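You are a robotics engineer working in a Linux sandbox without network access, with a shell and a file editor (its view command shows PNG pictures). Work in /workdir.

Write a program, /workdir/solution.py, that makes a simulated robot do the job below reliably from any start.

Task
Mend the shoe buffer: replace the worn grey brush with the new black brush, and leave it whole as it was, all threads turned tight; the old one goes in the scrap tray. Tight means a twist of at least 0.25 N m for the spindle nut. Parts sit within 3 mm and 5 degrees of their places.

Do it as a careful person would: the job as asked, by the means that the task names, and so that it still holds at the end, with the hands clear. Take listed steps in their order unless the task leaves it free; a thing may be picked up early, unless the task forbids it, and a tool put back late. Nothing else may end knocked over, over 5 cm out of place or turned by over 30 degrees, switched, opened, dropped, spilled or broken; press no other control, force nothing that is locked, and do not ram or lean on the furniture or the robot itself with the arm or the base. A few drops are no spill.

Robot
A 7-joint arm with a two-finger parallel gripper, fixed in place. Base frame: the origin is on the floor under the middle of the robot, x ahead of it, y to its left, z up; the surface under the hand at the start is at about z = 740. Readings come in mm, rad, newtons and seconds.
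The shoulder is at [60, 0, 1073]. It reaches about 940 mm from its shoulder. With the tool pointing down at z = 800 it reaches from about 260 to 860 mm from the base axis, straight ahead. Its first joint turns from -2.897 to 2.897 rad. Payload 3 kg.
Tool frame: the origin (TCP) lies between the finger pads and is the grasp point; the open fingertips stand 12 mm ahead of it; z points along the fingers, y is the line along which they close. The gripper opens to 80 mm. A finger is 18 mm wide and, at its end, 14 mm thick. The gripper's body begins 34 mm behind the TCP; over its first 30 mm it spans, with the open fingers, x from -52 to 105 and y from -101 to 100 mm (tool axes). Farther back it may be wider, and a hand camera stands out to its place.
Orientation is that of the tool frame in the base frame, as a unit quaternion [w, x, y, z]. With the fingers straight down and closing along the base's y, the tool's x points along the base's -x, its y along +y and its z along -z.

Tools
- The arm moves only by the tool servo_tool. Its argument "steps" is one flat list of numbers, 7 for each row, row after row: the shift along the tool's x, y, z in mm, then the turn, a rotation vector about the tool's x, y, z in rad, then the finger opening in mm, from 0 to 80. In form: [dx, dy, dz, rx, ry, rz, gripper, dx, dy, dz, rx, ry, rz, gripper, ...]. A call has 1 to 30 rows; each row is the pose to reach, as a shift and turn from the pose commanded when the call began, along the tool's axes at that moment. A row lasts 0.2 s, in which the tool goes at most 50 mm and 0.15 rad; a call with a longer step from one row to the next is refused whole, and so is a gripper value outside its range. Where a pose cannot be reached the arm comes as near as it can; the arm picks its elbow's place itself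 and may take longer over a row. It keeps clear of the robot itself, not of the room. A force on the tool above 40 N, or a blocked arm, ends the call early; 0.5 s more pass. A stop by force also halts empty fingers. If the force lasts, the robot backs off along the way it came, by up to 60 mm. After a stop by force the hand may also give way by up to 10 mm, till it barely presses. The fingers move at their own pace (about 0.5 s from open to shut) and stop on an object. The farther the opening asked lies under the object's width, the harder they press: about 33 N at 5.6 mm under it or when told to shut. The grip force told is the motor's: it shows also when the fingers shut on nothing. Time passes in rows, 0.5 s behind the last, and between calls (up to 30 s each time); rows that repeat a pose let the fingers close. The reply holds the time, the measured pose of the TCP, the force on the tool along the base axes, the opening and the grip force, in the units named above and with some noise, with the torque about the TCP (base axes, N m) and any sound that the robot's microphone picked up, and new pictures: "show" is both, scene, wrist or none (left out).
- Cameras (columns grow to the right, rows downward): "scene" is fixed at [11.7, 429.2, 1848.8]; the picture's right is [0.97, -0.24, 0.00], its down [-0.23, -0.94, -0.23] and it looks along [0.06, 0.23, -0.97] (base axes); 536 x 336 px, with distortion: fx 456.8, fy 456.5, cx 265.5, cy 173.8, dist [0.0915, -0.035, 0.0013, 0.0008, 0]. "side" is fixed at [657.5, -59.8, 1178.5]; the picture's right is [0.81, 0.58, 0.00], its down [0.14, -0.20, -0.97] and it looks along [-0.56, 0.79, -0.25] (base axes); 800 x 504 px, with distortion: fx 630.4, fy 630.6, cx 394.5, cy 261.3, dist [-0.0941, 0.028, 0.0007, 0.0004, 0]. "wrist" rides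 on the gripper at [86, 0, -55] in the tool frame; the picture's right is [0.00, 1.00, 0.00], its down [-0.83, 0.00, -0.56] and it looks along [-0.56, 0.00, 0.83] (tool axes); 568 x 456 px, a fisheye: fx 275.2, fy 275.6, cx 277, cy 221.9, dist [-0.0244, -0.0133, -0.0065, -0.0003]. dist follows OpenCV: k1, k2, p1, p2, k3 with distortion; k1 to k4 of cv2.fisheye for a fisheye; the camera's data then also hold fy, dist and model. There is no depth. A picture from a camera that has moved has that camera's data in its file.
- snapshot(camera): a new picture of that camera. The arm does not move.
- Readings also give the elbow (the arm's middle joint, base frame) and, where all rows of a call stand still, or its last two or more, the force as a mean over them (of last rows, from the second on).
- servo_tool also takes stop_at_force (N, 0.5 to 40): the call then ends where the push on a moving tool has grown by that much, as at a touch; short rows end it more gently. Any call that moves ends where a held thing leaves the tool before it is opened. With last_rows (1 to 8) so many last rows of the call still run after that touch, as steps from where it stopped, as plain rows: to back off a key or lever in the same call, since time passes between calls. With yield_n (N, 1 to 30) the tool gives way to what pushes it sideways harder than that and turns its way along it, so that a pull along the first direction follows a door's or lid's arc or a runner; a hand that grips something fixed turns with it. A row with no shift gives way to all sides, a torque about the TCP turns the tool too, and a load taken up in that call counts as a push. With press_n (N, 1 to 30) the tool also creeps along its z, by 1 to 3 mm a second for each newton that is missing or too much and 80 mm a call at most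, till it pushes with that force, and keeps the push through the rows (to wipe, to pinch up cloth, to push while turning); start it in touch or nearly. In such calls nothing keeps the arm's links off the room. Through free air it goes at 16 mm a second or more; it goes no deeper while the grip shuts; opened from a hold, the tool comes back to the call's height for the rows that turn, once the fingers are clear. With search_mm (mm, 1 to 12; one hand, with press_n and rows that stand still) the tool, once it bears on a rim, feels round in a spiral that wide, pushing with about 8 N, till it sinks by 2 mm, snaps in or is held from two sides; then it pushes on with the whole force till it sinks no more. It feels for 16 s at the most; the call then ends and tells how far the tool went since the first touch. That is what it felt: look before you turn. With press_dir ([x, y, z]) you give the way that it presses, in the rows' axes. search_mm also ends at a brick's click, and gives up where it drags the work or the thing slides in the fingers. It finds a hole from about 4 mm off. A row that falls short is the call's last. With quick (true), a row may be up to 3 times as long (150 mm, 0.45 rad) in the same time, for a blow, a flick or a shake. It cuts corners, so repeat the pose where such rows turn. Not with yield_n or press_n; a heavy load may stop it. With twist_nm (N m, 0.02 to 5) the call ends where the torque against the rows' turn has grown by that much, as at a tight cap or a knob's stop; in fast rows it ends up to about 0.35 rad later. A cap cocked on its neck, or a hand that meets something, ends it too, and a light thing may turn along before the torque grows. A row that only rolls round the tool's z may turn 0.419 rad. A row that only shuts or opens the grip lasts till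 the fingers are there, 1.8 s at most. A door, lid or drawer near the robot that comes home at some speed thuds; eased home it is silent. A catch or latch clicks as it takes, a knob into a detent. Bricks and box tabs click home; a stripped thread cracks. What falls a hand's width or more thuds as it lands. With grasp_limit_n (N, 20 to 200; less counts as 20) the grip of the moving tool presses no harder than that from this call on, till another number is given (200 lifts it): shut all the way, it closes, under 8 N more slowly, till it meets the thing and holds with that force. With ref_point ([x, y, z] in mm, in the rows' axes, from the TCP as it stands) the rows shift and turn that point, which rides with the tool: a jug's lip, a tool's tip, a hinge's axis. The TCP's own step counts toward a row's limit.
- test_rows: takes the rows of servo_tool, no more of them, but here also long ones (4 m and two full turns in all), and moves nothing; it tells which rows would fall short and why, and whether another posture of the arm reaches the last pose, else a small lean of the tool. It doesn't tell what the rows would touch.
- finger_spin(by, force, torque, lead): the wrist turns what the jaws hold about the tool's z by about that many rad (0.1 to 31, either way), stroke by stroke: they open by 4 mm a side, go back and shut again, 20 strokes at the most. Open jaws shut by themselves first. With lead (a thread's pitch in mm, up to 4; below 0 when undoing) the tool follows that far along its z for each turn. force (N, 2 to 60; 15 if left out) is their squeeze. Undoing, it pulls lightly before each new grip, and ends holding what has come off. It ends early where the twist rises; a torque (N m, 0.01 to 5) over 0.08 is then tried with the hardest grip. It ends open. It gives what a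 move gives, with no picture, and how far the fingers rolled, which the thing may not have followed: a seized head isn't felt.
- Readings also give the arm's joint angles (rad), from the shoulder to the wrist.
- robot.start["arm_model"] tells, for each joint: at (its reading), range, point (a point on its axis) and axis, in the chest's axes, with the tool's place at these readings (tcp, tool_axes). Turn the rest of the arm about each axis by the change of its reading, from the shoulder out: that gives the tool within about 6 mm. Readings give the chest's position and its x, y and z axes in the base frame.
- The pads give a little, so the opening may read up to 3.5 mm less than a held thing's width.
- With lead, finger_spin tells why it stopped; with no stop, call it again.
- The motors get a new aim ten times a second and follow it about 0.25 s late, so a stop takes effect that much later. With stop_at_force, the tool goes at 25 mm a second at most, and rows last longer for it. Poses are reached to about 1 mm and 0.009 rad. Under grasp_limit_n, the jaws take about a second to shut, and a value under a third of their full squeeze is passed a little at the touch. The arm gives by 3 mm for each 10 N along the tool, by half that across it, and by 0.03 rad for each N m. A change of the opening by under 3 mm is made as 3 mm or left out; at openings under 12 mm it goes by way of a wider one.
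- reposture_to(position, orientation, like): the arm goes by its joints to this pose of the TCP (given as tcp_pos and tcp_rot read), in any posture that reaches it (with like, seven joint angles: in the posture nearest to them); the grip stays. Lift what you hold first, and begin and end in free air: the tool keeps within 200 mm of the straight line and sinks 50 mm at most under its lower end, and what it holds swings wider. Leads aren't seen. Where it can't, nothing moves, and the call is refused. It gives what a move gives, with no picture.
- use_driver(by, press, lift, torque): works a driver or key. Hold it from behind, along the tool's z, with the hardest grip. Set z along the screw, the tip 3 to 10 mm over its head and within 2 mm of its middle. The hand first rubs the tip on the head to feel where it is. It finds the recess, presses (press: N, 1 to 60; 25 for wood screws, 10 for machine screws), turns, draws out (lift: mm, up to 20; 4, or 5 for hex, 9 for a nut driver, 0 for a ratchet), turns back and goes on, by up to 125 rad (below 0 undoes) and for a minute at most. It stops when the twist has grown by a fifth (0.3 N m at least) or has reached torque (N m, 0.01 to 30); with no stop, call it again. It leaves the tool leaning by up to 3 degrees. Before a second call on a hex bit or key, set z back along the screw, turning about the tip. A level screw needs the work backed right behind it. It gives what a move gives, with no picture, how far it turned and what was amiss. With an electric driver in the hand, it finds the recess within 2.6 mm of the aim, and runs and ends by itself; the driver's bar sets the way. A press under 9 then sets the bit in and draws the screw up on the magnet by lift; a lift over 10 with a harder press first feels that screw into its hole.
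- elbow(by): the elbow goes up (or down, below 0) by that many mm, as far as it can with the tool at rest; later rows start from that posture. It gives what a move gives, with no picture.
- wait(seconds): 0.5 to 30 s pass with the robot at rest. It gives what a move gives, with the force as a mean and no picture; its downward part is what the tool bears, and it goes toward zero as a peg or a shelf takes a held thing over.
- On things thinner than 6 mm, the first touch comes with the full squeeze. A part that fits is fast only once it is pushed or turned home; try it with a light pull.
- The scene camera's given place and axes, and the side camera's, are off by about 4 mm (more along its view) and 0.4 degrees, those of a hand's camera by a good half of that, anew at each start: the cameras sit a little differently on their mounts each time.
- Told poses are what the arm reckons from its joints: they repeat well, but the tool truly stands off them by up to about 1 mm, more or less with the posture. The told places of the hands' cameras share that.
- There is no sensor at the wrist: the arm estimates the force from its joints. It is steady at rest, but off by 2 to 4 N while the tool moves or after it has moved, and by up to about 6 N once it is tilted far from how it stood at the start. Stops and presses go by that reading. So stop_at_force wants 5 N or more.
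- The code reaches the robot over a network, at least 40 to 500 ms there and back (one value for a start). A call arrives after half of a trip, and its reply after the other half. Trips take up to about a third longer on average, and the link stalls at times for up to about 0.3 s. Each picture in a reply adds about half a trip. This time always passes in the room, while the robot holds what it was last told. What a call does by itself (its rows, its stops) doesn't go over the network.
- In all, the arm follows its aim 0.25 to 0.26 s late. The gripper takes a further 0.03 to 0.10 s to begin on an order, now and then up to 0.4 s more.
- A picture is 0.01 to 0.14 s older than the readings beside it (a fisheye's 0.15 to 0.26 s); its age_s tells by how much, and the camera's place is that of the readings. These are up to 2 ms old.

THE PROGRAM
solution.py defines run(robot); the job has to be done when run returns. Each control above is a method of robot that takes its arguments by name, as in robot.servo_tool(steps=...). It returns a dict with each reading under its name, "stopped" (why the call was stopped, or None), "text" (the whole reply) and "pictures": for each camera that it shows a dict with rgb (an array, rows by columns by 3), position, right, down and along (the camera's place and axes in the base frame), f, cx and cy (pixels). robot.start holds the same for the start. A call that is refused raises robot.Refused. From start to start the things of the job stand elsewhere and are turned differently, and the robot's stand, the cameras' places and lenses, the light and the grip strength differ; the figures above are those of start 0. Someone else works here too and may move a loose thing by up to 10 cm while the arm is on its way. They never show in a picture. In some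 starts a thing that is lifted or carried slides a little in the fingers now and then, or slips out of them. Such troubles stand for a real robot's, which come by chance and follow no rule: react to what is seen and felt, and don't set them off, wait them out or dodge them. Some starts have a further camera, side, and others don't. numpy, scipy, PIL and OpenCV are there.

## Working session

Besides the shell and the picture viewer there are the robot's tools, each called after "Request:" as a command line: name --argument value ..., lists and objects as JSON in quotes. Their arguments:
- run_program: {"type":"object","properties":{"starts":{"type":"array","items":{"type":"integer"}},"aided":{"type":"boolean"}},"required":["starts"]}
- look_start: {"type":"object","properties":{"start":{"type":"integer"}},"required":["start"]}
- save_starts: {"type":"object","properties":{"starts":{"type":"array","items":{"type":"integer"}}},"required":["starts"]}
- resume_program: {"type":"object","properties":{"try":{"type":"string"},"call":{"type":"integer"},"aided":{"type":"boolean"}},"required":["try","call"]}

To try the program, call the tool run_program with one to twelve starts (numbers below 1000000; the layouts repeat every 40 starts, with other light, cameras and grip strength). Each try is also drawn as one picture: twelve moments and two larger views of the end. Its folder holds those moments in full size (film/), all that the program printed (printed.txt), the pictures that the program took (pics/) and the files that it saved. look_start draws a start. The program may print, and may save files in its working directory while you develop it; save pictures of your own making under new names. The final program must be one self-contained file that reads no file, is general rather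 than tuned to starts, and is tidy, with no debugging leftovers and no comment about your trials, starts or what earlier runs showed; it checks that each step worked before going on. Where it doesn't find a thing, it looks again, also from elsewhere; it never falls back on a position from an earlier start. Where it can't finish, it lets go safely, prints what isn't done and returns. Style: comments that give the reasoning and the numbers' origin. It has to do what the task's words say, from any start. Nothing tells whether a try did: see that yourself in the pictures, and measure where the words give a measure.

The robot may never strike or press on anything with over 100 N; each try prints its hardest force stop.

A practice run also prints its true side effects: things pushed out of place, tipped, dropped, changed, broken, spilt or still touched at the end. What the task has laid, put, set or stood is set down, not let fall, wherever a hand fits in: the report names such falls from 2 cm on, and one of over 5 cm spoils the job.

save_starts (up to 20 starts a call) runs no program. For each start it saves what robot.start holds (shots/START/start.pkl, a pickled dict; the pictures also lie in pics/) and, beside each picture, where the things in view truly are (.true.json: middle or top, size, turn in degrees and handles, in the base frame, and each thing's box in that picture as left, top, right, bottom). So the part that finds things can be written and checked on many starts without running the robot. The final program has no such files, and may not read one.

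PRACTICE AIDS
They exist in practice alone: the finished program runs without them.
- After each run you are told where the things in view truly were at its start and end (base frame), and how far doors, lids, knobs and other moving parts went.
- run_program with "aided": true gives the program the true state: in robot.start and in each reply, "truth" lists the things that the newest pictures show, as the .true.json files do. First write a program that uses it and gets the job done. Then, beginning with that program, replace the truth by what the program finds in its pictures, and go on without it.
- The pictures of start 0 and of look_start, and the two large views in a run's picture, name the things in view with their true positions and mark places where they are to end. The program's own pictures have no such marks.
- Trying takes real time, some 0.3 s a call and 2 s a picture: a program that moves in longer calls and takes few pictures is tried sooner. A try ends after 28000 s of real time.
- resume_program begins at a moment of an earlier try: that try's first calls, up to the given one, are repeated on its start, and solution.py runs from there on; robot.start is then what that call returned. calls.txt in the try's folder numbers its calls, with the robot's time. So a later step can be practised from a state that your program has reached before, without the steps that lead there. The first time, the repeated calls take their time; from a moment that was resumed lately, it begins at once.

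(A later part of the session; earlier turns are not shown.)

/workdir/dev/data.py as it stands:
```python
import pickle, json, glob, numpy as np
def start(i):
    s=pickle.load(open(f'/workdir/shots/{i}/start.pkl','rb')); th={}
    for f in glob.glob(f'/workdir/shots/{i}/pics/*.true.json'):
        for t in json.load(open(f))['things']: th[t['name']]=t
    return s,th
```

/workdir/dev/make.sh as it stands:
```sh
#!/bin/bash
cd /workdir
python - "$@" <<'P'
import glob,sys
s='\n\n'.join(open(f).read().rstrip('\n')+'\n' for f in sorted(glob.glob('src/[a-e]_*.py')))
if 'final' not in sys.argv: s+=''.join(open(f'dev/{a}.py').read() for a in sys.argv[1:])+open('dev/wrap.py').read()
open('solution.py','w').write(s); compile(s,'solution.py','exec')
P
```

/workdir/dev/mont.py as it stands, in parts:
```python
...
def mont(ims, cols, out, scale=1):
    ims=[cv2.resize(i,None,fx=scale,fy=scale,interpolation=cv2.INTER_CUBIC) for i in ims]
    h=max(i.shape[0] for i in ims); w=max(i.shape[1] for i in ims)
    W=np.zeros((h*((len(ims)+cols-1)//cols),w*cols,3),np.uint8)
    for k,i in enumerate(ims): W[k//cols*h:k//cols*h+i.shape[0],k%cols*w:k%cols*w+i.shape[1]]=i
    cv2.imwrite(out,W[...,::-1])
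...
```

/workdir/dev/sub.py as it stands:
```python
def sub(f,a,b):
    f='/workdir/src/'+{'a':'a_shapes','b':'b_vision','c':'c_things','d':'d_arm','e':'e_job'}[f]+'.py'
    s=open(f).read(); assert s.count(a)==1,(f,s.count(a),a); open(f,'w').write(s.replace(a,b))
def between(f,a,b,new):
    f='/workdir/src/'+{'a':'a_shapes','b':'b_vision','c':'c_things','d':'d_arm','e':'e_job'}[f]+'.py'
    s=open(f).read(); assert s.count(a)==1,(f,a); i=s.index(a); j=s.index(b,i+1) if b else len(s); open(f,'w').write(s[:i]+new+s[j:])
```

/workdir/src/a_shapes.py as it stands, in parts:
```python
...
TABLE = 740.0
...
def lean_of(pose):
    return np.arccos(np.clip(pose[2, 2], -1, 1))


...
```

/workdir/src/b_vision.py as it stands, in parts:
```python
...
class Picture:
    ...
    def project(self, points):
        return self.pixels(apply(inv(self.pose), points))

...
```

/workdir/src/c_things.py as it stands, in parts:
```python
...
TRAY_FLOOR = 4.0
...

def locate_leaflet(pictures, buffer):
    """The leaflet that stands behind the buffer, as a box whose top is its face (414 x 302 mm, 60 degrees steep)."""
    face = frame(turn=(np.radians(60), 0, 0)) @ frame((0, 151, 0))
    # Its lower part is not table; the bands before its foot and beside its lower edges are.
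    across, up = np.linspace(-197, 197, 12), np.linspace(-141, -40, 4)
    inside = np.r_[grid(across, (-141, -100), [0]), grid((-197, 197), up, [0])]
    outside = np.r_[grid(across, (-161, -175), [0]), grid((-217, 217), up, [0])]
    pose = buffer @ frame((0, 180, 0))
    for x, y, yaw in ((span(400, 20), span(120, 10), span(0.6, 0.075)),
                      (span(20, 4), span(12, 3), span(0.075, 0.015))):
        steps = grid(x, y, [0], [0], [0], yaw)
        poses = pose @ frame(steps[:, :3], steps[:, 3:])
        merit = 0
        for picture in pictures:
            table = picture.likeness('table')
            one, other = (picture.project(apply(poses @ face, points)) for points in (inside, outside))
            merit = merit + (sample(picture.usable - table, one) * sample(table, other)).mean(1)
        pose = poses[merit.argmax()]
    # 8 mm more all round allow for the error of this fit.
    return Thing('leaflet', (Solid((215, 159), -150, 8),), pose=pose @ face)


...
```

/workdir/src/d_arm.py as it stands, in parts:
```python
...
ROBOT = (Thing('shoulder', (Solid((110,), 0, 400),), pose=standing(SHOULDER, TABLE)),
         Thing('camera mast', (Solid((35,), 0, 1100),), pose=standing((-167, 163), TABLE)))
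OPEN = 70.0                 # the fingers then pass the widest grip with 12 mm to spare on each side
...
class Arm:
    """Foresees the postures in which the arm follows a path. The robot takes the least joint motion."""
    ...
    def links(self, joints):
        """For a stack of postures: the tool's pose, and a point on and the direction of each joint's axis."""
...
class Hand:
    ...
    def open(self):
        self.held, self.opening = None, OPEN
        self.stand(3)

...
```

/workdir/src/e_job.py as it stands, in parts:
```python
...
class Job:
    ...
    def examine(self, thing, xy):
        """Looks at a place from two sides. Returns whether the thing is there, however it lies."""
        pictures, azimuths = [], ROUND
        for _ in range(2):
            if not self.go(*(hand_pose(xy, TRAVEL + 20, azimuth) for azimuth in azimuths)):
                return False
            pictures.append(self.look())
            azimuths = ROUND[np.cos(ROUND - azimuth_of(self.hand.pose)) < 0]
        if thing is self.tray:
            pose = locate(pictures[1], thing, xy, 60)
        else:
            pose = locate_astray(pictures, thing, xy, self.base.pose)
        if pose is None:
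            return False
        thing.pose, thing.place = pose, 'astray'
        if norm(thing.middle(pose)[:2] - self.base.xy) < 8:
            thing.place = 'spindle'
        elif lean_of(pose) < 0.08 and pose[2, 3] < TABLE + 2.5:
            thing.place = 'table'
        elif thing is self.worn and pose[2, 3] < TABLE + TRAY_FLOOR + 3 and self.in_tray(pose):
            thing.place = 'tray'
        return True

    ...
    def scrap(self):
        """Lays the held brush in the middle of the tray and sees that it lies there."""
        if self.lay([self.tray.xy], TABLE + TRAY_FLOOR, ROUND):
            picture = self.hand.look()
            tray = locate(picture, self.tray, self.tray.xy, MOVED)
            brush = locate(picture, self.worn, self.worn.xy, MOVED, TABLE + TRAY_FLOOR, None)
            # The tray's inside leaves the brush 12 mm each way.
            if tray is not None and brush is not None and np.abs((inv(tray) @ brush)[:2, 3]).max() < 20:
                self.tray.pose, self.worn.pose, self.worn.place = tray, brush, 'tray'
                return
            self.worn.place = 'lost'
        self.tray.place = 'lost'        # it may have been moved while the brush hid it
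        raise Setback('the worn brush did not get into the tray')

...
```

```bash
cd /workdir; cat > /tmp/t.py <<'E'
exec(open('dev/base.py').read())
import os
for k in sorted(int(d) for d in os.listdir('shots')):
    s=start(k); s=s[0] if isinstance(s,tuple) else s
    A=Arm(s); q=np.array(s['joint angles'])[None]; _,pts,ax=A.links(q); e,w=pts[0,3],pts[0,5]
    t=(163-e[1])/(w[1]-e[1]); x=e+t*(w-e)
    print(k,np.array(s['tcp_pos']).round(),q[0],'elbow',e.round(),'wrist',w.round(),'at y=163:',x.round() if 0<t<1.2 else '')
E
python /tmp/t.py
```

```text
0 [ 305.  282. 1195.] [ 0.77 -0.59  0.07  2.32  0.04  1.41  0.82] elbow [ -20.  -71. 1381.] wrist [ 245.  218. 1402.] at y=163: [ 194.  163. 1398.]
1 [ 374.  -88. 1175.] [-0.13 -0.75 -0.11  2.48 -0.07  1.41 -0.2 ] elbow [ -96.   12. 1360.] wrist [ 287.  -71. 1382.] at y=163: 
2 [ 214. -460. 1131.] [-1.2  -0.23 -0.04  2.16 -0.01  1.2  -1.24] elbow [  60.  -10. 1399.] wrist [ 186. -377. 1338.] at y=163: 
3 [-141.  376. 1202.] [ 0.92 -0.73  0.83  2.14  0.51  1.55  1.59] elbow [ -90.  -97. 1346.] wrist [-139.  287. 1410.] at y=163: [-123.  163. 1389.]
4 [ 394.  -36. 1176.] [-0.03 -0.71 -0.06  2.45 -0.04  1.4  -0.07] elbow [ -85.   -1. 1366.] wrist [ 306.  -31. 1383.] at y=163: 
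5 [ 525. -107. 1138.] [-0.2  -0.25 -0.03  2.18 -0.01  1.22 -0.22] elbow [  60.   -3. 1400.] wrist [ 440.  -89. 1345.] at y=163: 
6 [ 474.  253. 1098.] [ 0.54 -0.21  0.01  2.23  0.    1.12  0.55] elbow [  73.    8. 1399.] wrist [ 399.  207. 1305.] at y=163: [ 327.  163. 1326.]
7 [ 518.    3. 1100.] [ 0.01 -0.29 -0.01  2.31 -0.    1.12  0.01] elbow [  48.   -1. 1399.] wrist [ 430.    2. 1306.] at y=163: 
8 [ 507.   39. 1114.] [ 0.08 -0.33  0.01  2.31  0.    1.16  0.08] elbow [  35.   -1. 1399.] wrist [ 419.   31. 1321.] at y=163: 
9 [ 383.  297. 1169.] [ 0.71 -0.38  0.02  2.22  0.01  1.31  0.73] elbow [  28.  -26. 1397.] wrist [ 318.  238. 1376.] at y=163: [ 236.  163. 1382.]
10 [ 466.  276. 1147.] [ 0.58 -0.22  0.02  2.11  0.    1.24  0.59] elbow [  70.    8. 1399.] wrist [ 393.  227. 1354.] at y=163: [ 299.  163. 1367.]
11 [ 423.  280. 1179.] [ 0.63 -0.33  0.02  2.14  0.01  1.33  0.65] elbow [  41.  -12. 1399.] wrist [ 352.  227. 1386.] at y=163: [ 269.  163. 1389.]
12 [ 278.  398. 1167.] [ 1.04 -0.34  0.03  2.18  0.01  1.3   1.06] elbow [  45.  -22. 1398.] wrist [ 235.  321. 1375.] at y=163: [ 147.  163. 1386.]
13 [ 378.   57. 1146.] [ 0.21 -0.76 -0.02  2.56 -0.02  1.34  0.19] elbow [ -94.  -34. 1359.] wrist [ 292.   40. 1353.] at y=163: 
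14 [ 318. -205. 1133.] [-0.34 -0.76 -0.27  2.57 -0.19  1.32 -0.49] elbow [ -99.   32. 1357.] wrist [ 241. -165. 1339.] at y=163: 
15 [ 500.  -34. 1172.] [-0.04 -0.38 -0.03  2.2  -0.01  1.31 -0.07] elbow [  20.   -1. 1397.] wrist [ 412.  -28. 1380.] at y=163: 
16 [ -95.  483. 1146.] [ 1.02 -0.24  0.79  2.06  0.18  1.26  1.74] elbow [  -0.   14. 1394.] wrist [ -81.  396. 1353.] at y=163: [ -32.  163. 1378.]
17 [ 529. -121. 1144.] [-0.13 -0.24 -0.11  2.14 -0.03  1.24 -0.23] elbow [  64.  -10. 1399.] wrist [ 444. -101. 1352.] at y=163: 
18 [ 387.  365. 1188.] [ 0.8  -0.23  0.03  2.02  0.01  1.35  0.83] elbow [  64.    8. 1399.] wrist [ 327.  299. 1395.] at y=163: [ 204.  163. 1397.]
19 [ 104.  381. 1121.] [ 1.31 -0.55  0.13  2.48  0.07  1.21  1.39] elbow [  25.  -90. 1385.] wrist [  89.  294. 1327.] at y=163: [  67.  163. 1347.]
20 [ 471.  -81. 1107.] [-0.16 -0.42 -0.03  2.41 -0.01  1.15 -0.18] elbow [   7.    6. 1395.] wrist [ 385.  -65. 1314.] at y=163: 
21 [ 497.  -90. 1108.] [-0.16 -0.33 -0.04  2.33 -0.01  1.15 -0.19] elbow [  35.    1. 1399.] wrist [ 412.  -73. 1316.] at y=163: 
22 [ 376. -243. 1184.] [-0.51 -0.52 -0.12  2.29 -0.06  1.36 -0.6 ] elbow [ -18.   33. 1388.] wrist [ 303. -193. 1391.] at y=163: 
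23 [ 527.    9. 1196.] [ 0.02 -0.3   0.    2.07  0.    1.37  0.02] elbow [  46.   -0. 1399.] wrist [ 439.    8. 1403.] at y=163: 
24 [ 404.   -3. 1116.] [ 0.   -0.68 -0.01  2.58 -0.01  1.24 -0.  ] elbow [ -74.   -1. 1371.] wrist [ 316.   -3. 1323.] at y=163: 
25 [ 312. -300. 1120.] [-0.47 -0.55 -0.35  2.45 -0.19  1.22 -0.7 ] elbow [ -41.   20. 1383.] wrist [ 245. -243. 1327.] at y=163: 
26 [ 389.  130. 1100.] [ 0.37 -0.63  0.01  2.59  0.01  1.18  0.37] elbow [ -53.  -43. 1377.] wrist [ 307.   98. 1307.] at y=163: 
27 [ 405.  -25. 1175.] [-0.01 -0.68 -0.05  2.43 -0.03  1.39 -0.04] elbow [ -75.   -3. 1370.] wrist [ 317.  -22. 1382.] at y=163: 
28 [ 234.  508. 1147.] [ 1.23 -0.08  0.02  1.96  0.    1.26  1.24] elbow [  78.   55. 1394.] wrist [ 205.  425. 1354.] at y=163: [ 115.  163. 1383.]
29 [ 380.  146. 1134.] [ 0.38 -0.66  0.04  2.52  0.02  1.28  0.4 ] elbow [ -61.  -45. 1373.] wrist [ 299.  110. 1342.] at y=163: 
30 [ 139.  494. 1153.] [ 1.35 -0.19  0.06  2.07  0.01  1.26  1.4 ] elbow [  60.   22. 1399.] wrist [ 124.  408. 1360.] at y=163: [  83.  163. 1385.]
31 [ 348.  272. 1130.] [ 0.74 -0.5   0.02  2.42  0.01  1.23  0.75] elbow [  -0.  -53. 1389.] wrist [ 284.  212. 1337.] at y=163: [ 231.  163. 1346.]
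32 [ 233.  405. 1190.] [ 1.24 -0.38 -0.06  2.16 -0.02  1.36  1.19] elbow [  51.  -40. 1397.] wrist [ 200.  323. 1397.] at y=163: [ 135.  163. 1397.]
33 [ 391.  122. 1191.] [ 0.26 -0.66  0.07  2.38  0.04  1.42  0.31] elbow [ -65.  -28. 1374.] wrist [ 308.   95. 1398.] at y=163: 
34 [ 382.  205. 1124.] [ 0.56 -0.55  0.01  2.47  0.01  1.22  0.56] elbow [ -22.  -50. 1385.] wrist [ 308.  157. 1331.] at y=163: [ 316.  163. 1330.]
35 [ 402.  187. 1165.] [ 0.43 -0.54  0.06  2.36  0.03  1.32  0.47] elbow [ -24.  -34. 1387.] wrist [ 324.  147. 1372.] at y=163: [ 356.  163. 1370.]
36 [ 420.  279. 1101.] [ 0.64 -0.3   0.02  2.32  0.01  1.12  0.65] elbow [  47.   -7. 1399.] wrist [ 350.  226. 1308.] at y=163: [ 268.  163. 1333.]
37 [ 452.  161. 1134.] [ 0.37 -0.42  0.02  2.34  0.01  1.22  0.38] elbow [   9.  -18. 1395.] wrist [ 370.  128. 1341.] at y=163: 
38 [ 452. -192. 1146.] [-0.29 -0.39 -0.14  2.28 -0.06  1.25 -0.41] elbow [  15.    1. 1396.] wrist [ 372. -157. 1353.] at y=163: 
39 [ 294.  386. 1142.] [ 1.   -0.34  0.02  2.24  0.01  1.23  1.02] elbow [  44.  -22. 1398.] wrist [ 248.  311. 1350.] at y=163: [ 157.  163. 1371.]
```

```bash
cd /workdir; cat > /tmp/t.py <<'E'
exec(open('dev/base.py').read())
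ims=[]
for k in (0,1,2,3,4,5,16,19,28,30):
    s=start(k); s=s[0] if isinstance(s,tuple) else s
    print(k,{c:np.array(p['position']).round().tolist() for c,p in s['pictures'].items()})
for k in (3,16,19,0):
    s=start(k); s=s[0] if isinstance(s,tuple) else s
    for c in ('scene','side'):
        if c not in s['pictures']: continue
        p=Picture(s['pictures'][c]); im=p.lens['rgb'].copy()
        for xy,col in (((-167,163),(255,0,0)),((-77,163),(0,255,0))):
            pts=np.array([[*xy,z] for z in range(740,1600,30)],float); 
            for q in p.project(pts): cv2.circle(im,tuple(q.round().astype(int)),2,col,-1)
        ims.append(cv2.resize(im,(700,440)))
mont(ims,2,'view/m.png')
E
python /tmp/t.py
```

```text
0 {'scene': [12.0, 429.0, 1849.0], 'wrist': [220.0, 283.0, 1250.0], 'side': [658.0, -60.0, 1178.0]}
1 {'scene': [370.0, 144.0, 1788.0], 'wrist': [288.0, -87.0, 1229.0], 'side': [64.0, 732.0, 1254.0]}
2 {'scene': [306.0, -109.0, 2170.0], 'wrist': [129.0, -459.0, 1184.0], 'side': [-251.0, -410.0, 1337.0]}
3 {'scene': [258.0, 384.0, 1844.0], 'wrist': [-227.0, 376.0, 1257.0], 'side': [-1156.0, -321.0, 1276.0]}
4 {'scene': [469.0, -38.0, 1792.0], 'wrist': [309.0, -35.0, 1230.0], 'side': [-97.0, 1194.0, 1153.0]}
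5 {'scene': [399.0, -14.0, 1846.0], 'wrist': [439.0, -108.0, 1192.0], 'side': [-78.0, 1760.0, 1251.0]}
16 {'scene': [39.0, 519.0, 1853.0], 'wrist': [-180.0, 481.0, 1200.0], 'side': [-926.0, -3.0, 1296.0]}
19 {'scene': [65.0, 354.0, 1736.0], 'wrist': [20.0, 380.0, 1174.0], 'side': [-478.0, 213.0, 1270.0]}
28 {'scene': [326.0, 888.0, 1787.0], 'wrist': [148.0, 507.0, 1201.0], 'side': [-424.0, 884.0, 1310.0]}
30 {'scene': [340.0, 408.0, 1834.0], 'wrist': [55.0, 496.0, 1207.0], 'side': [629.0, -226.0, 1321.0]}
```

View /workdir/view/m.png

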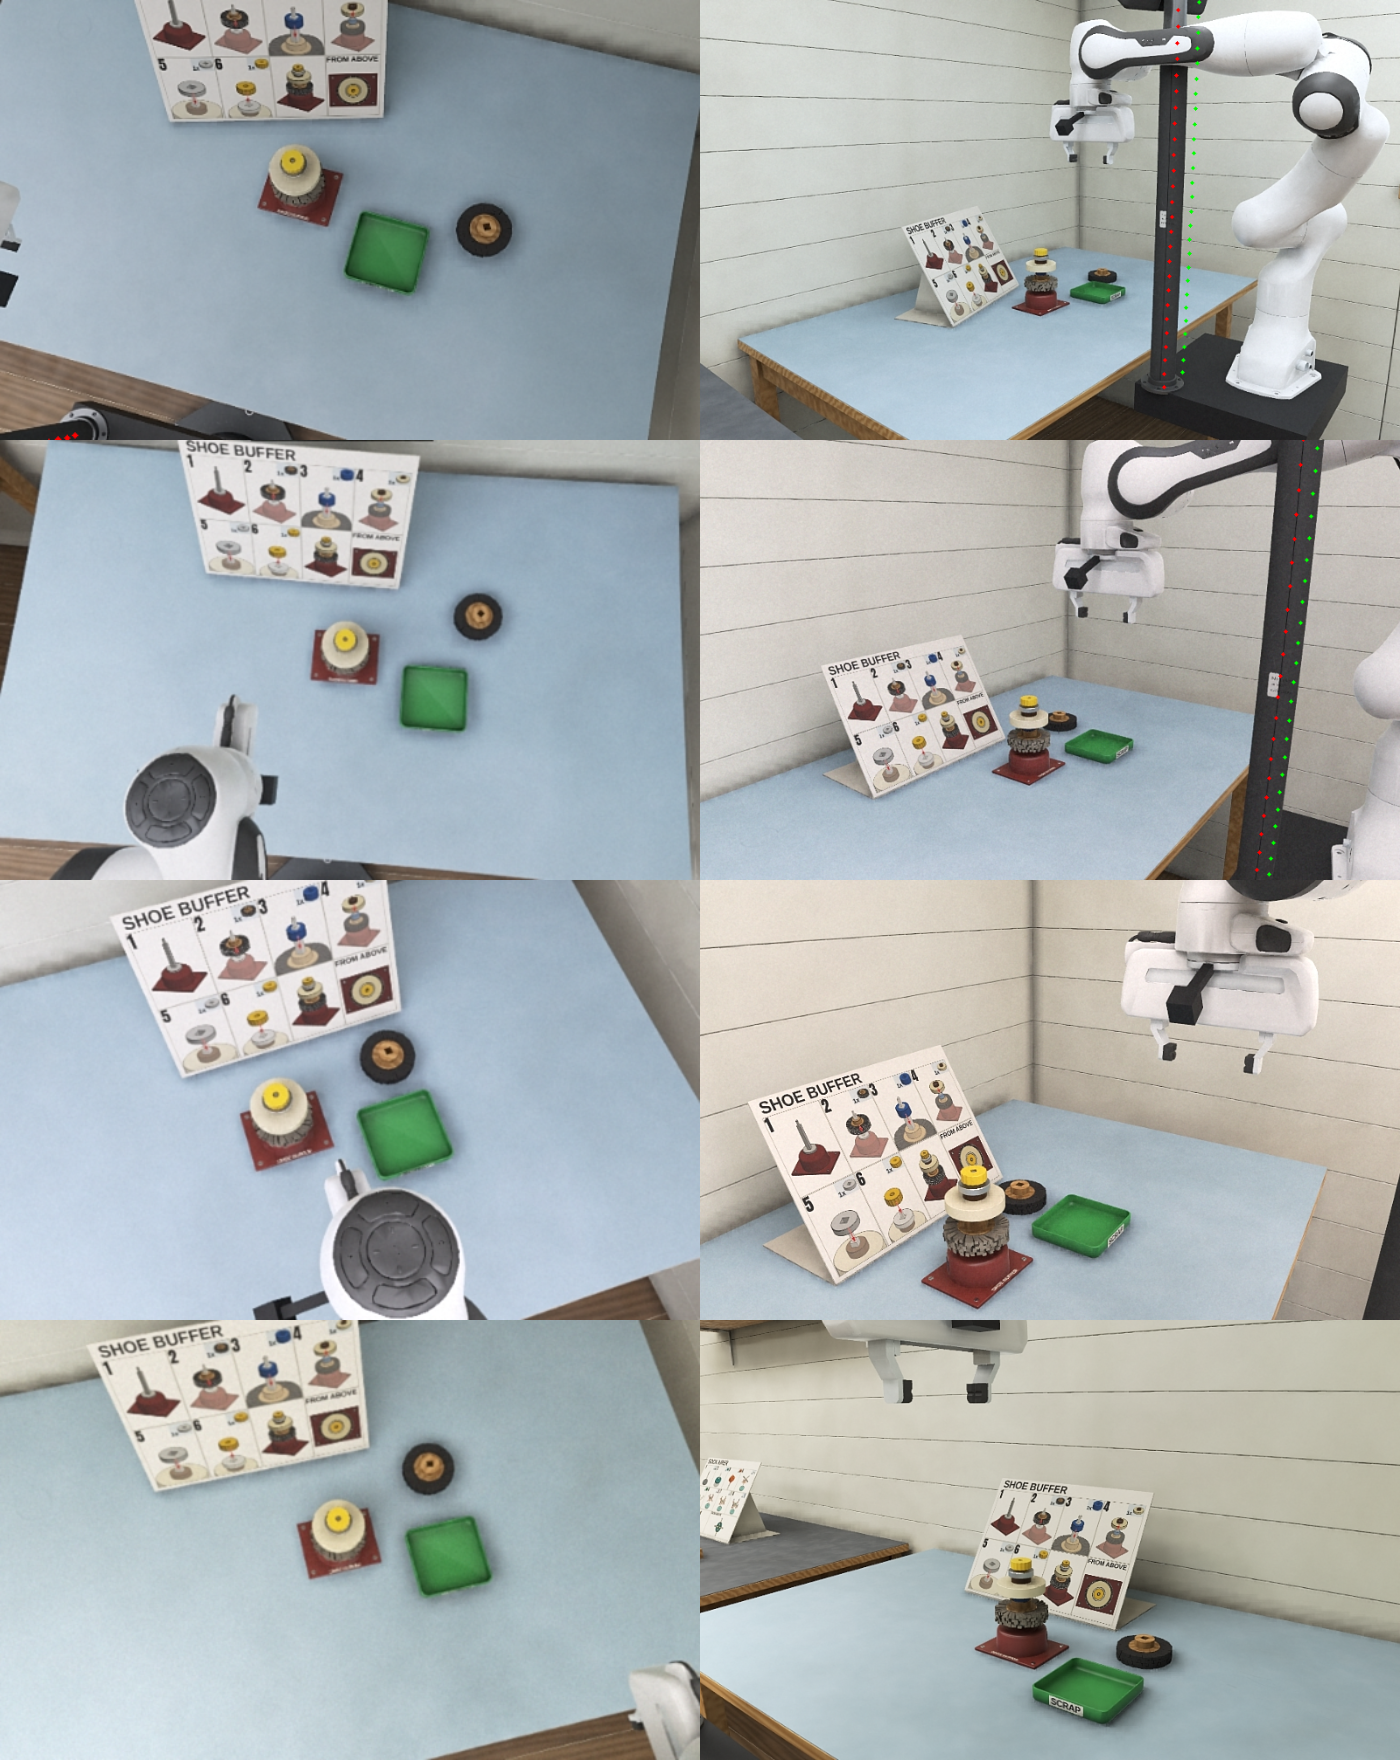

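```bash
cd /workdir; cat > /tmp/t.py <<'E'
exec(open('dev/base.py').read())
ims=[]
s=start(3); s=s[0] if isinstance(s,tuple) else s
for c,box in (('scene',(0,236,200,336)),('side',(440,380,640,480))):
    p=Picture(s['pictures'][c]); im=p.lens['rgb']; x0,y0,x1,y1=box
    im=cv2.resize(np.clip(im[y0:y1,x0:x1].astype(float)*1.8,0,255).astype(np.uint8),None,fx=6,fy=6,interpolation=cv2.INTER_CUBIC)
    for x in range(-250,0,50):
        for y in range(100,300,50):
            q=(p.project(np.array([[x,y,740.]]))[0]-(x0,y0)+.5)*6
            cv2.circle(im,tuple(q.round().astype(int)),3,(255,0,0),-1); cv2.putText(im,f'{x},{y}',tuple(q.round().astype(int)),0,.45,(255,255,0))
    ims.append(im)
mont(ims,1,'view/m.png')
E
python /tmp/t.py
```

```text
(no output)
```

View /workdir/view/m.png

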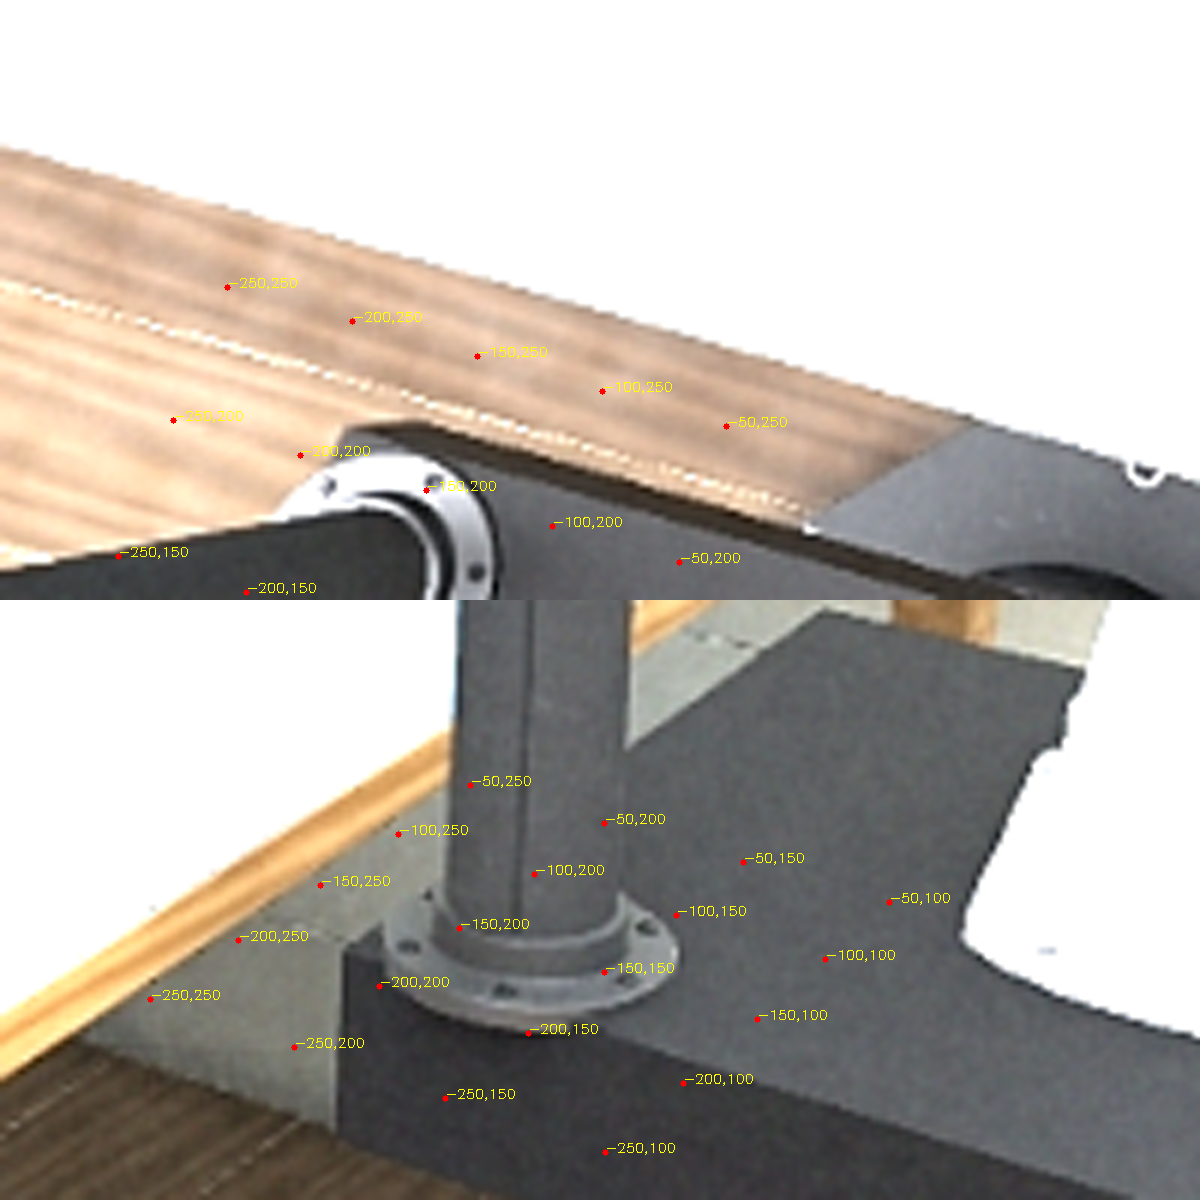

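```bash
cd /workdir; cat > /tmp/ed.py <<'E'
exec(open('/workdir/dev/sub.py').read())
sub('d',"(-167, 163)","(-160, 170)")
sub('e',"pose[2, 3] < TABLE + TRAY_FLOOR + 3 and self.in_tray(pose):","in_tray(self.tray.pose, pose):")
sub('e',"""            # The tray's inside leaves the brush 12 mm each way.
            if tray is not None and brush is not None and np.abs((inv(tray) @ brush)[:2, 3]).max() < 20:
""","""            if tray is not None and brush is not None and in_tray(tray, brush):
""")
sub('c','''def locate_leaflet(''','''def in_tray(tray, brush):
    """Whether a brush in that pose lies flat in a tray in that pose, which leaves it 12 to 15 mm each way."""
    return lean_of(brush) < 0.08 and np.abs((inv(tray) @ brush)[:3, 3]).max() < 20


def locate_leaflet(''')
E
python /tmp/ed.py; dev/make.sh
```

```text
(no output)
```

Request:
run_program --starts '[0,2,4,5,7,8,9,10,11,12]' --aided true

```text
start 0: the program ran to its end; ended at 545 s after 171 calls; force stops 0; side effects: none; picture: runs/020_start0/film.png
truly, at the start (base frame, mm): black brush middle [271.0, 790.0, 759.0], turned 78.0 degrees; spindle spacer middle [70.0, 690.0, 848.0], turned 0.0 degrees; polishing disc middle [70.0, 690.0, 871.0], turned 0.0 degrees; clamp plate middle [70.0, 690.0, 891.0], turned 0.0 degrees; spindle nut middle [70.0, 690.0, 905.0], turned 0.0 degrees; worn grey brush middle [70.0, 690.0, 821.0], turned 0.0 degrees; scrap top [260.0, 615.0, 744.0], turned 0.0 degrees
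truly, at the end (base frame, mm): black brush middle [70.0, 690.0, 821.0], turned 91.0 degrees; spindle spacer middle [70.0, 690.0, 848.0], turned 0.0 degrees; polishing disc middle [71.0, 690.0, 871.0], turned 0.0 degrees; clamp plate middle [-109.0, 600.0, 745.0], turned 30.0 degrees; spindle nut middle [-140.0, 691.0, 749.0], turned 26.0 degrees; worn grey brush middle [261.0, 614.0, 763.0], turned 0.0 degrees; scrap top [260.0, 615.0, 744.0], turned 0.0 degrees; scrap tray middle [260.0, 615.0, 752.0], turned 0.0 degrees; shoe buffer leaflet middle [-35.0, 962.0, 873.0], turned -1.0 degrees
Setback: the clamp plate is not where it was
Not done: the clamp plate was not found.

start 2: the program ran to its end; ended at 839 s after 205 calls; force stops 0; side effects: none; picture: runs/020_start2/film.png
truly, at the start (base frame, mm): black brush middle [605.0, -543.0, 759.0], turned 59.0 degrees; polishing disc middle [651.0, -325.0, 871.0], turned -135.0 degrees; clamp plate middle [651.0, -325.0, 891.0], turned -135.0 degrees; spindle nut middle [651.0, -325.0, 905.0], turned -135.0 degrees; worn grey brush middle [651.0, -325.0, 821.0], turned -135.0 degrees; scrap top [463.0, -407.0, 744.0], turned -135.0 degrees
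truly, at the end (base frame, mm): black brush middle [651.0, -326.0, 821.0], turned 46.0 degrees; polishing disc middle [651.0, -325.0, 871.0], turned -135.0 degrees; clamp plate middle [651.0, -325.0, 891.0], turned -45.0 degrees; spindle nut middle [651.0, -325.0, 905.0], turned -161.0 degrees; worn grey brush middle [463.0, -407.0, 763.0], turned -151.0 degrees; scrap top [463.0, -407.0, 744.0], turned -135.0 degrees; shoe buffer leaflet middle [886.0, -390.0, 873.0], turned -138.0 degrees; scrap tray middle [463.0, -407.0, 752.0], turned -135.0 degrees
Setback: the black brush is not where it was
Done: the black brush is on, the nut is tight and the worn brush is in the tray.

start 4: the program ran to its end; ended at 794 s after 199 calls; force stops 0; side effects: none; picture: runs/020_start4/film.png
truly, at the start (base frame, mm): black brush middle [864.0, 40.0, 759.0], turned -147.0 degrees; spindle spacer middle [740.0, 280.0, 848.0], turned -90.0 degrees; polishing disc middle [740.0, 280.0, 871.0], turned -90.0 degrees; clamp plate middle [740.0, 280.0, 891.0], turned -90.0 degrees; spindle nut middle [740.0, 280.0, 905.0], turned -90.0 degrees; worn grey brush middle [740.0, 280.0, 821.0], turned -90.0 degrees; scrap top [665.0, 90.0, 744.0], turned -90.0 degrees
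truly, at the end (base frame, mm): black brush middle [740.0, 280.0, 821.0], turned -180.0 degrees; spindle spacer middle [740.0, 280.0, 848.0], turned -90.0 degrees; polishing disc middle [740.0, 280.0, 871.0], turned -90.0 degrees; clamp plate middle [740.0, 280.0, 891.0], turned 0.0 degrees; spindle nut middle [740.0, 280.0, 905.0], turned -78.0 degrees; worn grey brush middle [666.0, 90.0, 763.0], turned -100.0 degrees; scrap top [665.0, 90.0, 744.0], turned -90.0 degrees; scrap tray middle [665.0, 90.0, 752.0], turned -90.0 degrees; shoe buffer leaflet middle [1021.0, 372.0, 873.0], turned -89.0 degrees
Setback: the spindle spacer has left the fingers
Done: the black brush is on, the nut is tight and the worn brush is in the tray.

start 5: the program ran to its end; ended at 861 s after 215 calls; force stops 0; side effects: none; picture: runs/020_start5/film.png
truly, at the start (base frame, mm): black brush middle [749.0, 262.0, 759.0], turned -109.0 degrees; spindle spacer middle [640.0, 380.0, 848.0], turned -90.0 degrees; polishing disc middle [640.0, 380.0, 871.0], turned -90.0 degrees; clamp plate middle [640.0, 380.0, 891.0], turned -90.0 degrees; spindle nut middle [640.0, 380.0, 905.0], turned -90.0 degrees; worn grey brush middle [640.0, 380.0, 821.0], turned -90.0 degrees; scrap top [565.0, 190.0, 744.0], turned -90.0 degrees
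truly, at the end (base frame, mm): black brush middle [640.0, 381.0, 821.0], turned -91.0 degrees; spindle spacer middle [640.0, 380.0, 848.0], turned -90.0 degrees; polishing disc middle [640.0, 380.0, 871.0], turned -90.0 degrees; clamp plate middle [640.0, 380.0, 891.0], turned 89.0 degrees; spindle nut middle [640.0, 380.0, 905.0], turned -100.0 degrees; worn grey brush middle [568.0, 195.0, 763.0], turned -76.0 degrees; scrap top [565.0, 190.0, 744.0], turned -90.0 degrees; scrap tray middle [565.0, 190.0, 752.0], turned -90.0 degrees; shoe buffer leaflet middle [941.0, 460.0, 873.0], turned -86.0 degrees
Setback: the clamp plate has left the fingers
Setback: the clamp plate is not where it was
Done: the black brush is on, the nut is tight and the worn brush is in the tray.

start 7: the program ran to its end; ended at 762 s after 198 calls; force stops 0; side effects: none; picture: runs/020_start7/film.png
truly, at the start (base frame, mm): black brush middle [867.0, 119.0, 759.0], turned -101.0 degrees; spindle spacer middle [740.0, 280.0, 848.0], turned -90.0 degrees; polishing disc middle [740.0, 280.0, 871.0], turned -90.0 degrees; clamp plate middle [740.0, 280.0, 891.0], turned -90.0 degrees; spindle nut middle [740.0, 280.0, 905.0], turned -90.0 degrees; worn grey brush middle [740.0, 280.0, 821.0], turned -90.0 degrees; scrap top [665.0, 90.0, 744.0], turned -90.0 degrees; scrap tray middle [665.0, 90.0, 752.0], turned -90.0 degrees
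truly, at the end (base frame, mm): black brush middle [740.0, 280.0, 821.0], turned -180.0 degrees; spindle spacer middle [740.0, 280.0, 848.0], turned -90.0 degrees; polishing disc middle [740.0, 280.0, 871.0], turned -90.0 degrees; clamp plate middle [740.0, 280.0, 891.0], turned 0.0 degrees; spindle nut middle [740.0, 280.0, 905.0], turned -81.0 degrees; worn grey brush middle [666.0, 91.0, 763.0], turned -119.0 degrees; scrap top [665.0, 90.0, 744.0], turned -90.0 degrees; shoe buffer leaflet middle [930.0, 426.0, 873.0], turned -95.0 degrees; scrap tray middle [665.0, 90.0, 752.0], turned -90.0 degrees
Done: the black brush is on, the nut is tight and the worn brush is in the tray.

start 8: the program ran to its end; ended at 896 s after 197 calls; force stops 0; side effects: none; picture: runs/020_start8/film.png
truly, at the start (base frame, mm): black brush middle [870.0, -36.0, 759.0], turned -131.0 degrees; polishing disc middle [740.0, 180.0, 871.0], turned -90.0 degrees; clamp plate middle [740.0, 180.0, 891.0], turned -90.0 degrees; spindle nut middle [740.0, 180.0, 905.0], turned -90.0 degrees; worn grey brush middle [740.0, 180.0, 821.0], turned -90.0 degrees; scrap top [665.0, -10.0, 744.0], turned -90.0 degrees; scrap tray middle [665.0, -10.0, 752.0], turned -90.0 degrees
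truly, at the end (base frame, mm): black brush middle [740.0, 180.0, 821.0], turned -90.0 degrees; polishing disc middle [740.0, 180.0, 871.0], turned -90.0 degrees; clamp plate middle [740.0, 180.0, 891.0], turned -90.0 degrees; spindle nut middle [740.0, 180.0, 905.0], turned -161.0 degrees; worn grey brush middle [670.0, -9.0, 763.0], turned -120.0 degrees; scrap top [665.0, -10.0, 744.0], turned -90.0 degrees; shoe buffer leaflet middle [985.0, 304.0, 873.0], turned -79.0 degrees; scrap tray middle [665.0, -10.0, 752.0], turned -90.0 degrees
Done: the black brush is on, the nut is tight and the worn brush is in the tray.

start 9: the program ran to its end; ended at 811 s after 194 calls; force stops 0; side effects: none; picture: runs/020_start9/film.png
truly, at the start (base frame, mm): black brush middle [922.0, 74.0, 759.0], turned 152.0 degrees; polishing disc middle [740.0, 280.0, 871.0], turned -90.0 degrees; clamp plate middle [740.0, 280.0, 891.0], turned -90.0 degrees; spindle nut middle [740.0, 280.0, 905.0], turned -90.0 degrees; worn grey brush middle [740.0, 280.0, 821.0], turned -90.0 degrees; scrap top [665.0, 90.0, 744.0], turned -90.0 degrees
truly, at the end (base frame, mm): black brush middle [740.0, 280.0, 821.0], turned 90.0 degrees; polishing disc middle [740.0, 280.0, 871.0], turned -91.0 degrees; clamp plate middle [740.0, 280.0, 891.0], turned 0.0 degrees; spindle nut middle [740.0, 280.0, 905.0], turned 160.0 degrees; worn grey brush middle [665.0, 91.0, 763.0], turned -121.0 degrees; scrap top [665.0, 90.0, 744.0], turned -90.0 degrees; scrap tray middle [665.0, 90.0, 752.0], turned -90.0 degrees; shoe buffer leaflet middle [1018.0, 387.0, 873.0], turned -87.0 degrees
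Done: the black brush is on, the nut is tight and the worn brush is in the tray.

start 10: the program ran to its end; ended at 788 s after 193 calls; force stops 0; side effects: none; picture: runs/020_start10/film.png
truly, at the start (base frame, mm): black brush middle [801.0, 16.0, 759.0], turned -107.0 degrees; spindle spacer middle [690.0, 230.0, 848.0], turned -90.0 degrees; polishing disc middle [690.0, 230.0, 871.0], turned -90.0 degrees; clamp plate middle [690.0, 230.0, 891.0], turned -90.0 degrees; spindle nut middle [690.0, 230.0, 905.0], turned -90.0 degrees; worn grey brush middle [690.0, 230.0, 821.0], turned -90.0 degrees; scrap top [615.0, 40.0, 744.0], turned -90.0 degrees
truly, at the end (base frame, mm): black brush middle [690.0, 230.0, 821.0], turned -91.0 degrees; spindle spacer middle [690.0, 230.0, 848.0], turned -90.0 degrees; polishing disc middle [690.0, 230.0, 871.0], turned -90.0 degrees; clamp plate middle [690.0, 230.0, 891.0], turned -90.0 degrees; spindle nut middle [690.0, 230.0, 905.0], turned -140.0 degrees; worn grey brush middle [616.0, 39.0, 763.0], turned -120.0 degrees; scrap top [615.0, 40.0, 744.0], turned -90.0 degrees; scrap tray middle [615.0, 40.0, 752.0], turned -90.0 degrees; shoe buffer leaflet middle [999.0, 304.0, 873.0], turned -85.0 degrees
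Done: the black brush is on, the nut is tight and the worn brush is in the tray.

start 11: the program ran to its end; ended at 786 s after 191 calls; force stops 0; side effects: none; picture: runs/020_start11/film.png
truly, at the start (base frame, mm): black brush middle [837.0, 10.0, 759.0], turned -33.0 degrees; polishing disc middle [740.0, 180.0, 871.0], turned -90.0 degrees; clamp plate middle [740.0, 180.0, 891.0], turned -90.0 degrees; spindle nut middle [740.0, 180.0, 905.0], turned -90.0 degrees; worn grey brush middle [740.0, 180.0, 821.0], turned -90.0 degrees; scrap top [665.0, -10.0, 744.0], turned -90.0 degrees
truly, at the end (base frame, mm): black brush middle [740.0, 180.0, 821.0], turned -90.0 degrees; polishing disc middle [740.0, 180.0, 871.0], turned -90.0 degrees; clamp plate middle [740.0, 180.0, 891.0], turned -90.0 degrees; spindle nut middle [740.0, 180.0, 905.0], turned -138.0 degrees; worn grey brush middle [666.0, -10.0, 763.0], turned -119.0 degrees; scrap top [665.0, -10.0, 744.0], turned -90.0 degrees; scrap tray middle [665.0, -10.0, 752.0], turned -90.0 degrees; shoe buffer leaflet middle [1034.0, 274.0, 873.0], turned -87.0 degrees
Done: the black brush is on, the nut is tight and the worn brush is in the tray.

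start 12: the program ran to its end; ended at 838 s after 212 calls; force stops 0; side effects: none; picture: runs/020_start12/film.png
truly, at the start (base frame, mm): black brush middle [765.0, 341.0, 759.0], turned -171.0 degrees; spindle spacer middle [640.0, 380.0, 848.0], turned -90.0 degrees; polishing disc middle [640.0, 380.0, 871.0], turned -90.0 degrees; clamp plate middle [640.0, 380.0, 891.0], turned -90.0 degrees; spindle nut middle [640.0, 380.0, 905.0], turned -90.0 degrees; worn grey brush middle [640.0, 380.0, 821.0], turned -90.0 degrees; scrap top [565.0, 190.0, 744.0], turned -90.0 degrees
truly, at the end (base frame, mm): black brush middle [640.0, 380.0, 821.0], turned 180.0 degrees; spindle spacer middle [640.0, 380.0, 848.0], turned -90.0 degrees; polishing disc middle [640.0, 380.0, 871.0], turned -90.0 degrees; clamp plate middle [640.0, 380.0, 891.0], turned -90.0 degrees; spindle nut middle [640.0, 380.0, 905.0], turned -175.0 degrees; worn grey brush middle [567.0, 191.0, 763.0], turned -120.0 degrees; scrap top [565.0, 190.0, 744.0], turned -90.0 degrees; scrap tray middle [565.0, 190.0, 752.0], turned -90.0 degrees; shoe buffer leaflet middle [948.0, 457.0, 873.0], turned -87.0 degrees
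Setback: the black brush needs another grip
Done: the black brush is on, the nut is tight and the worn brush is in the tray.
```

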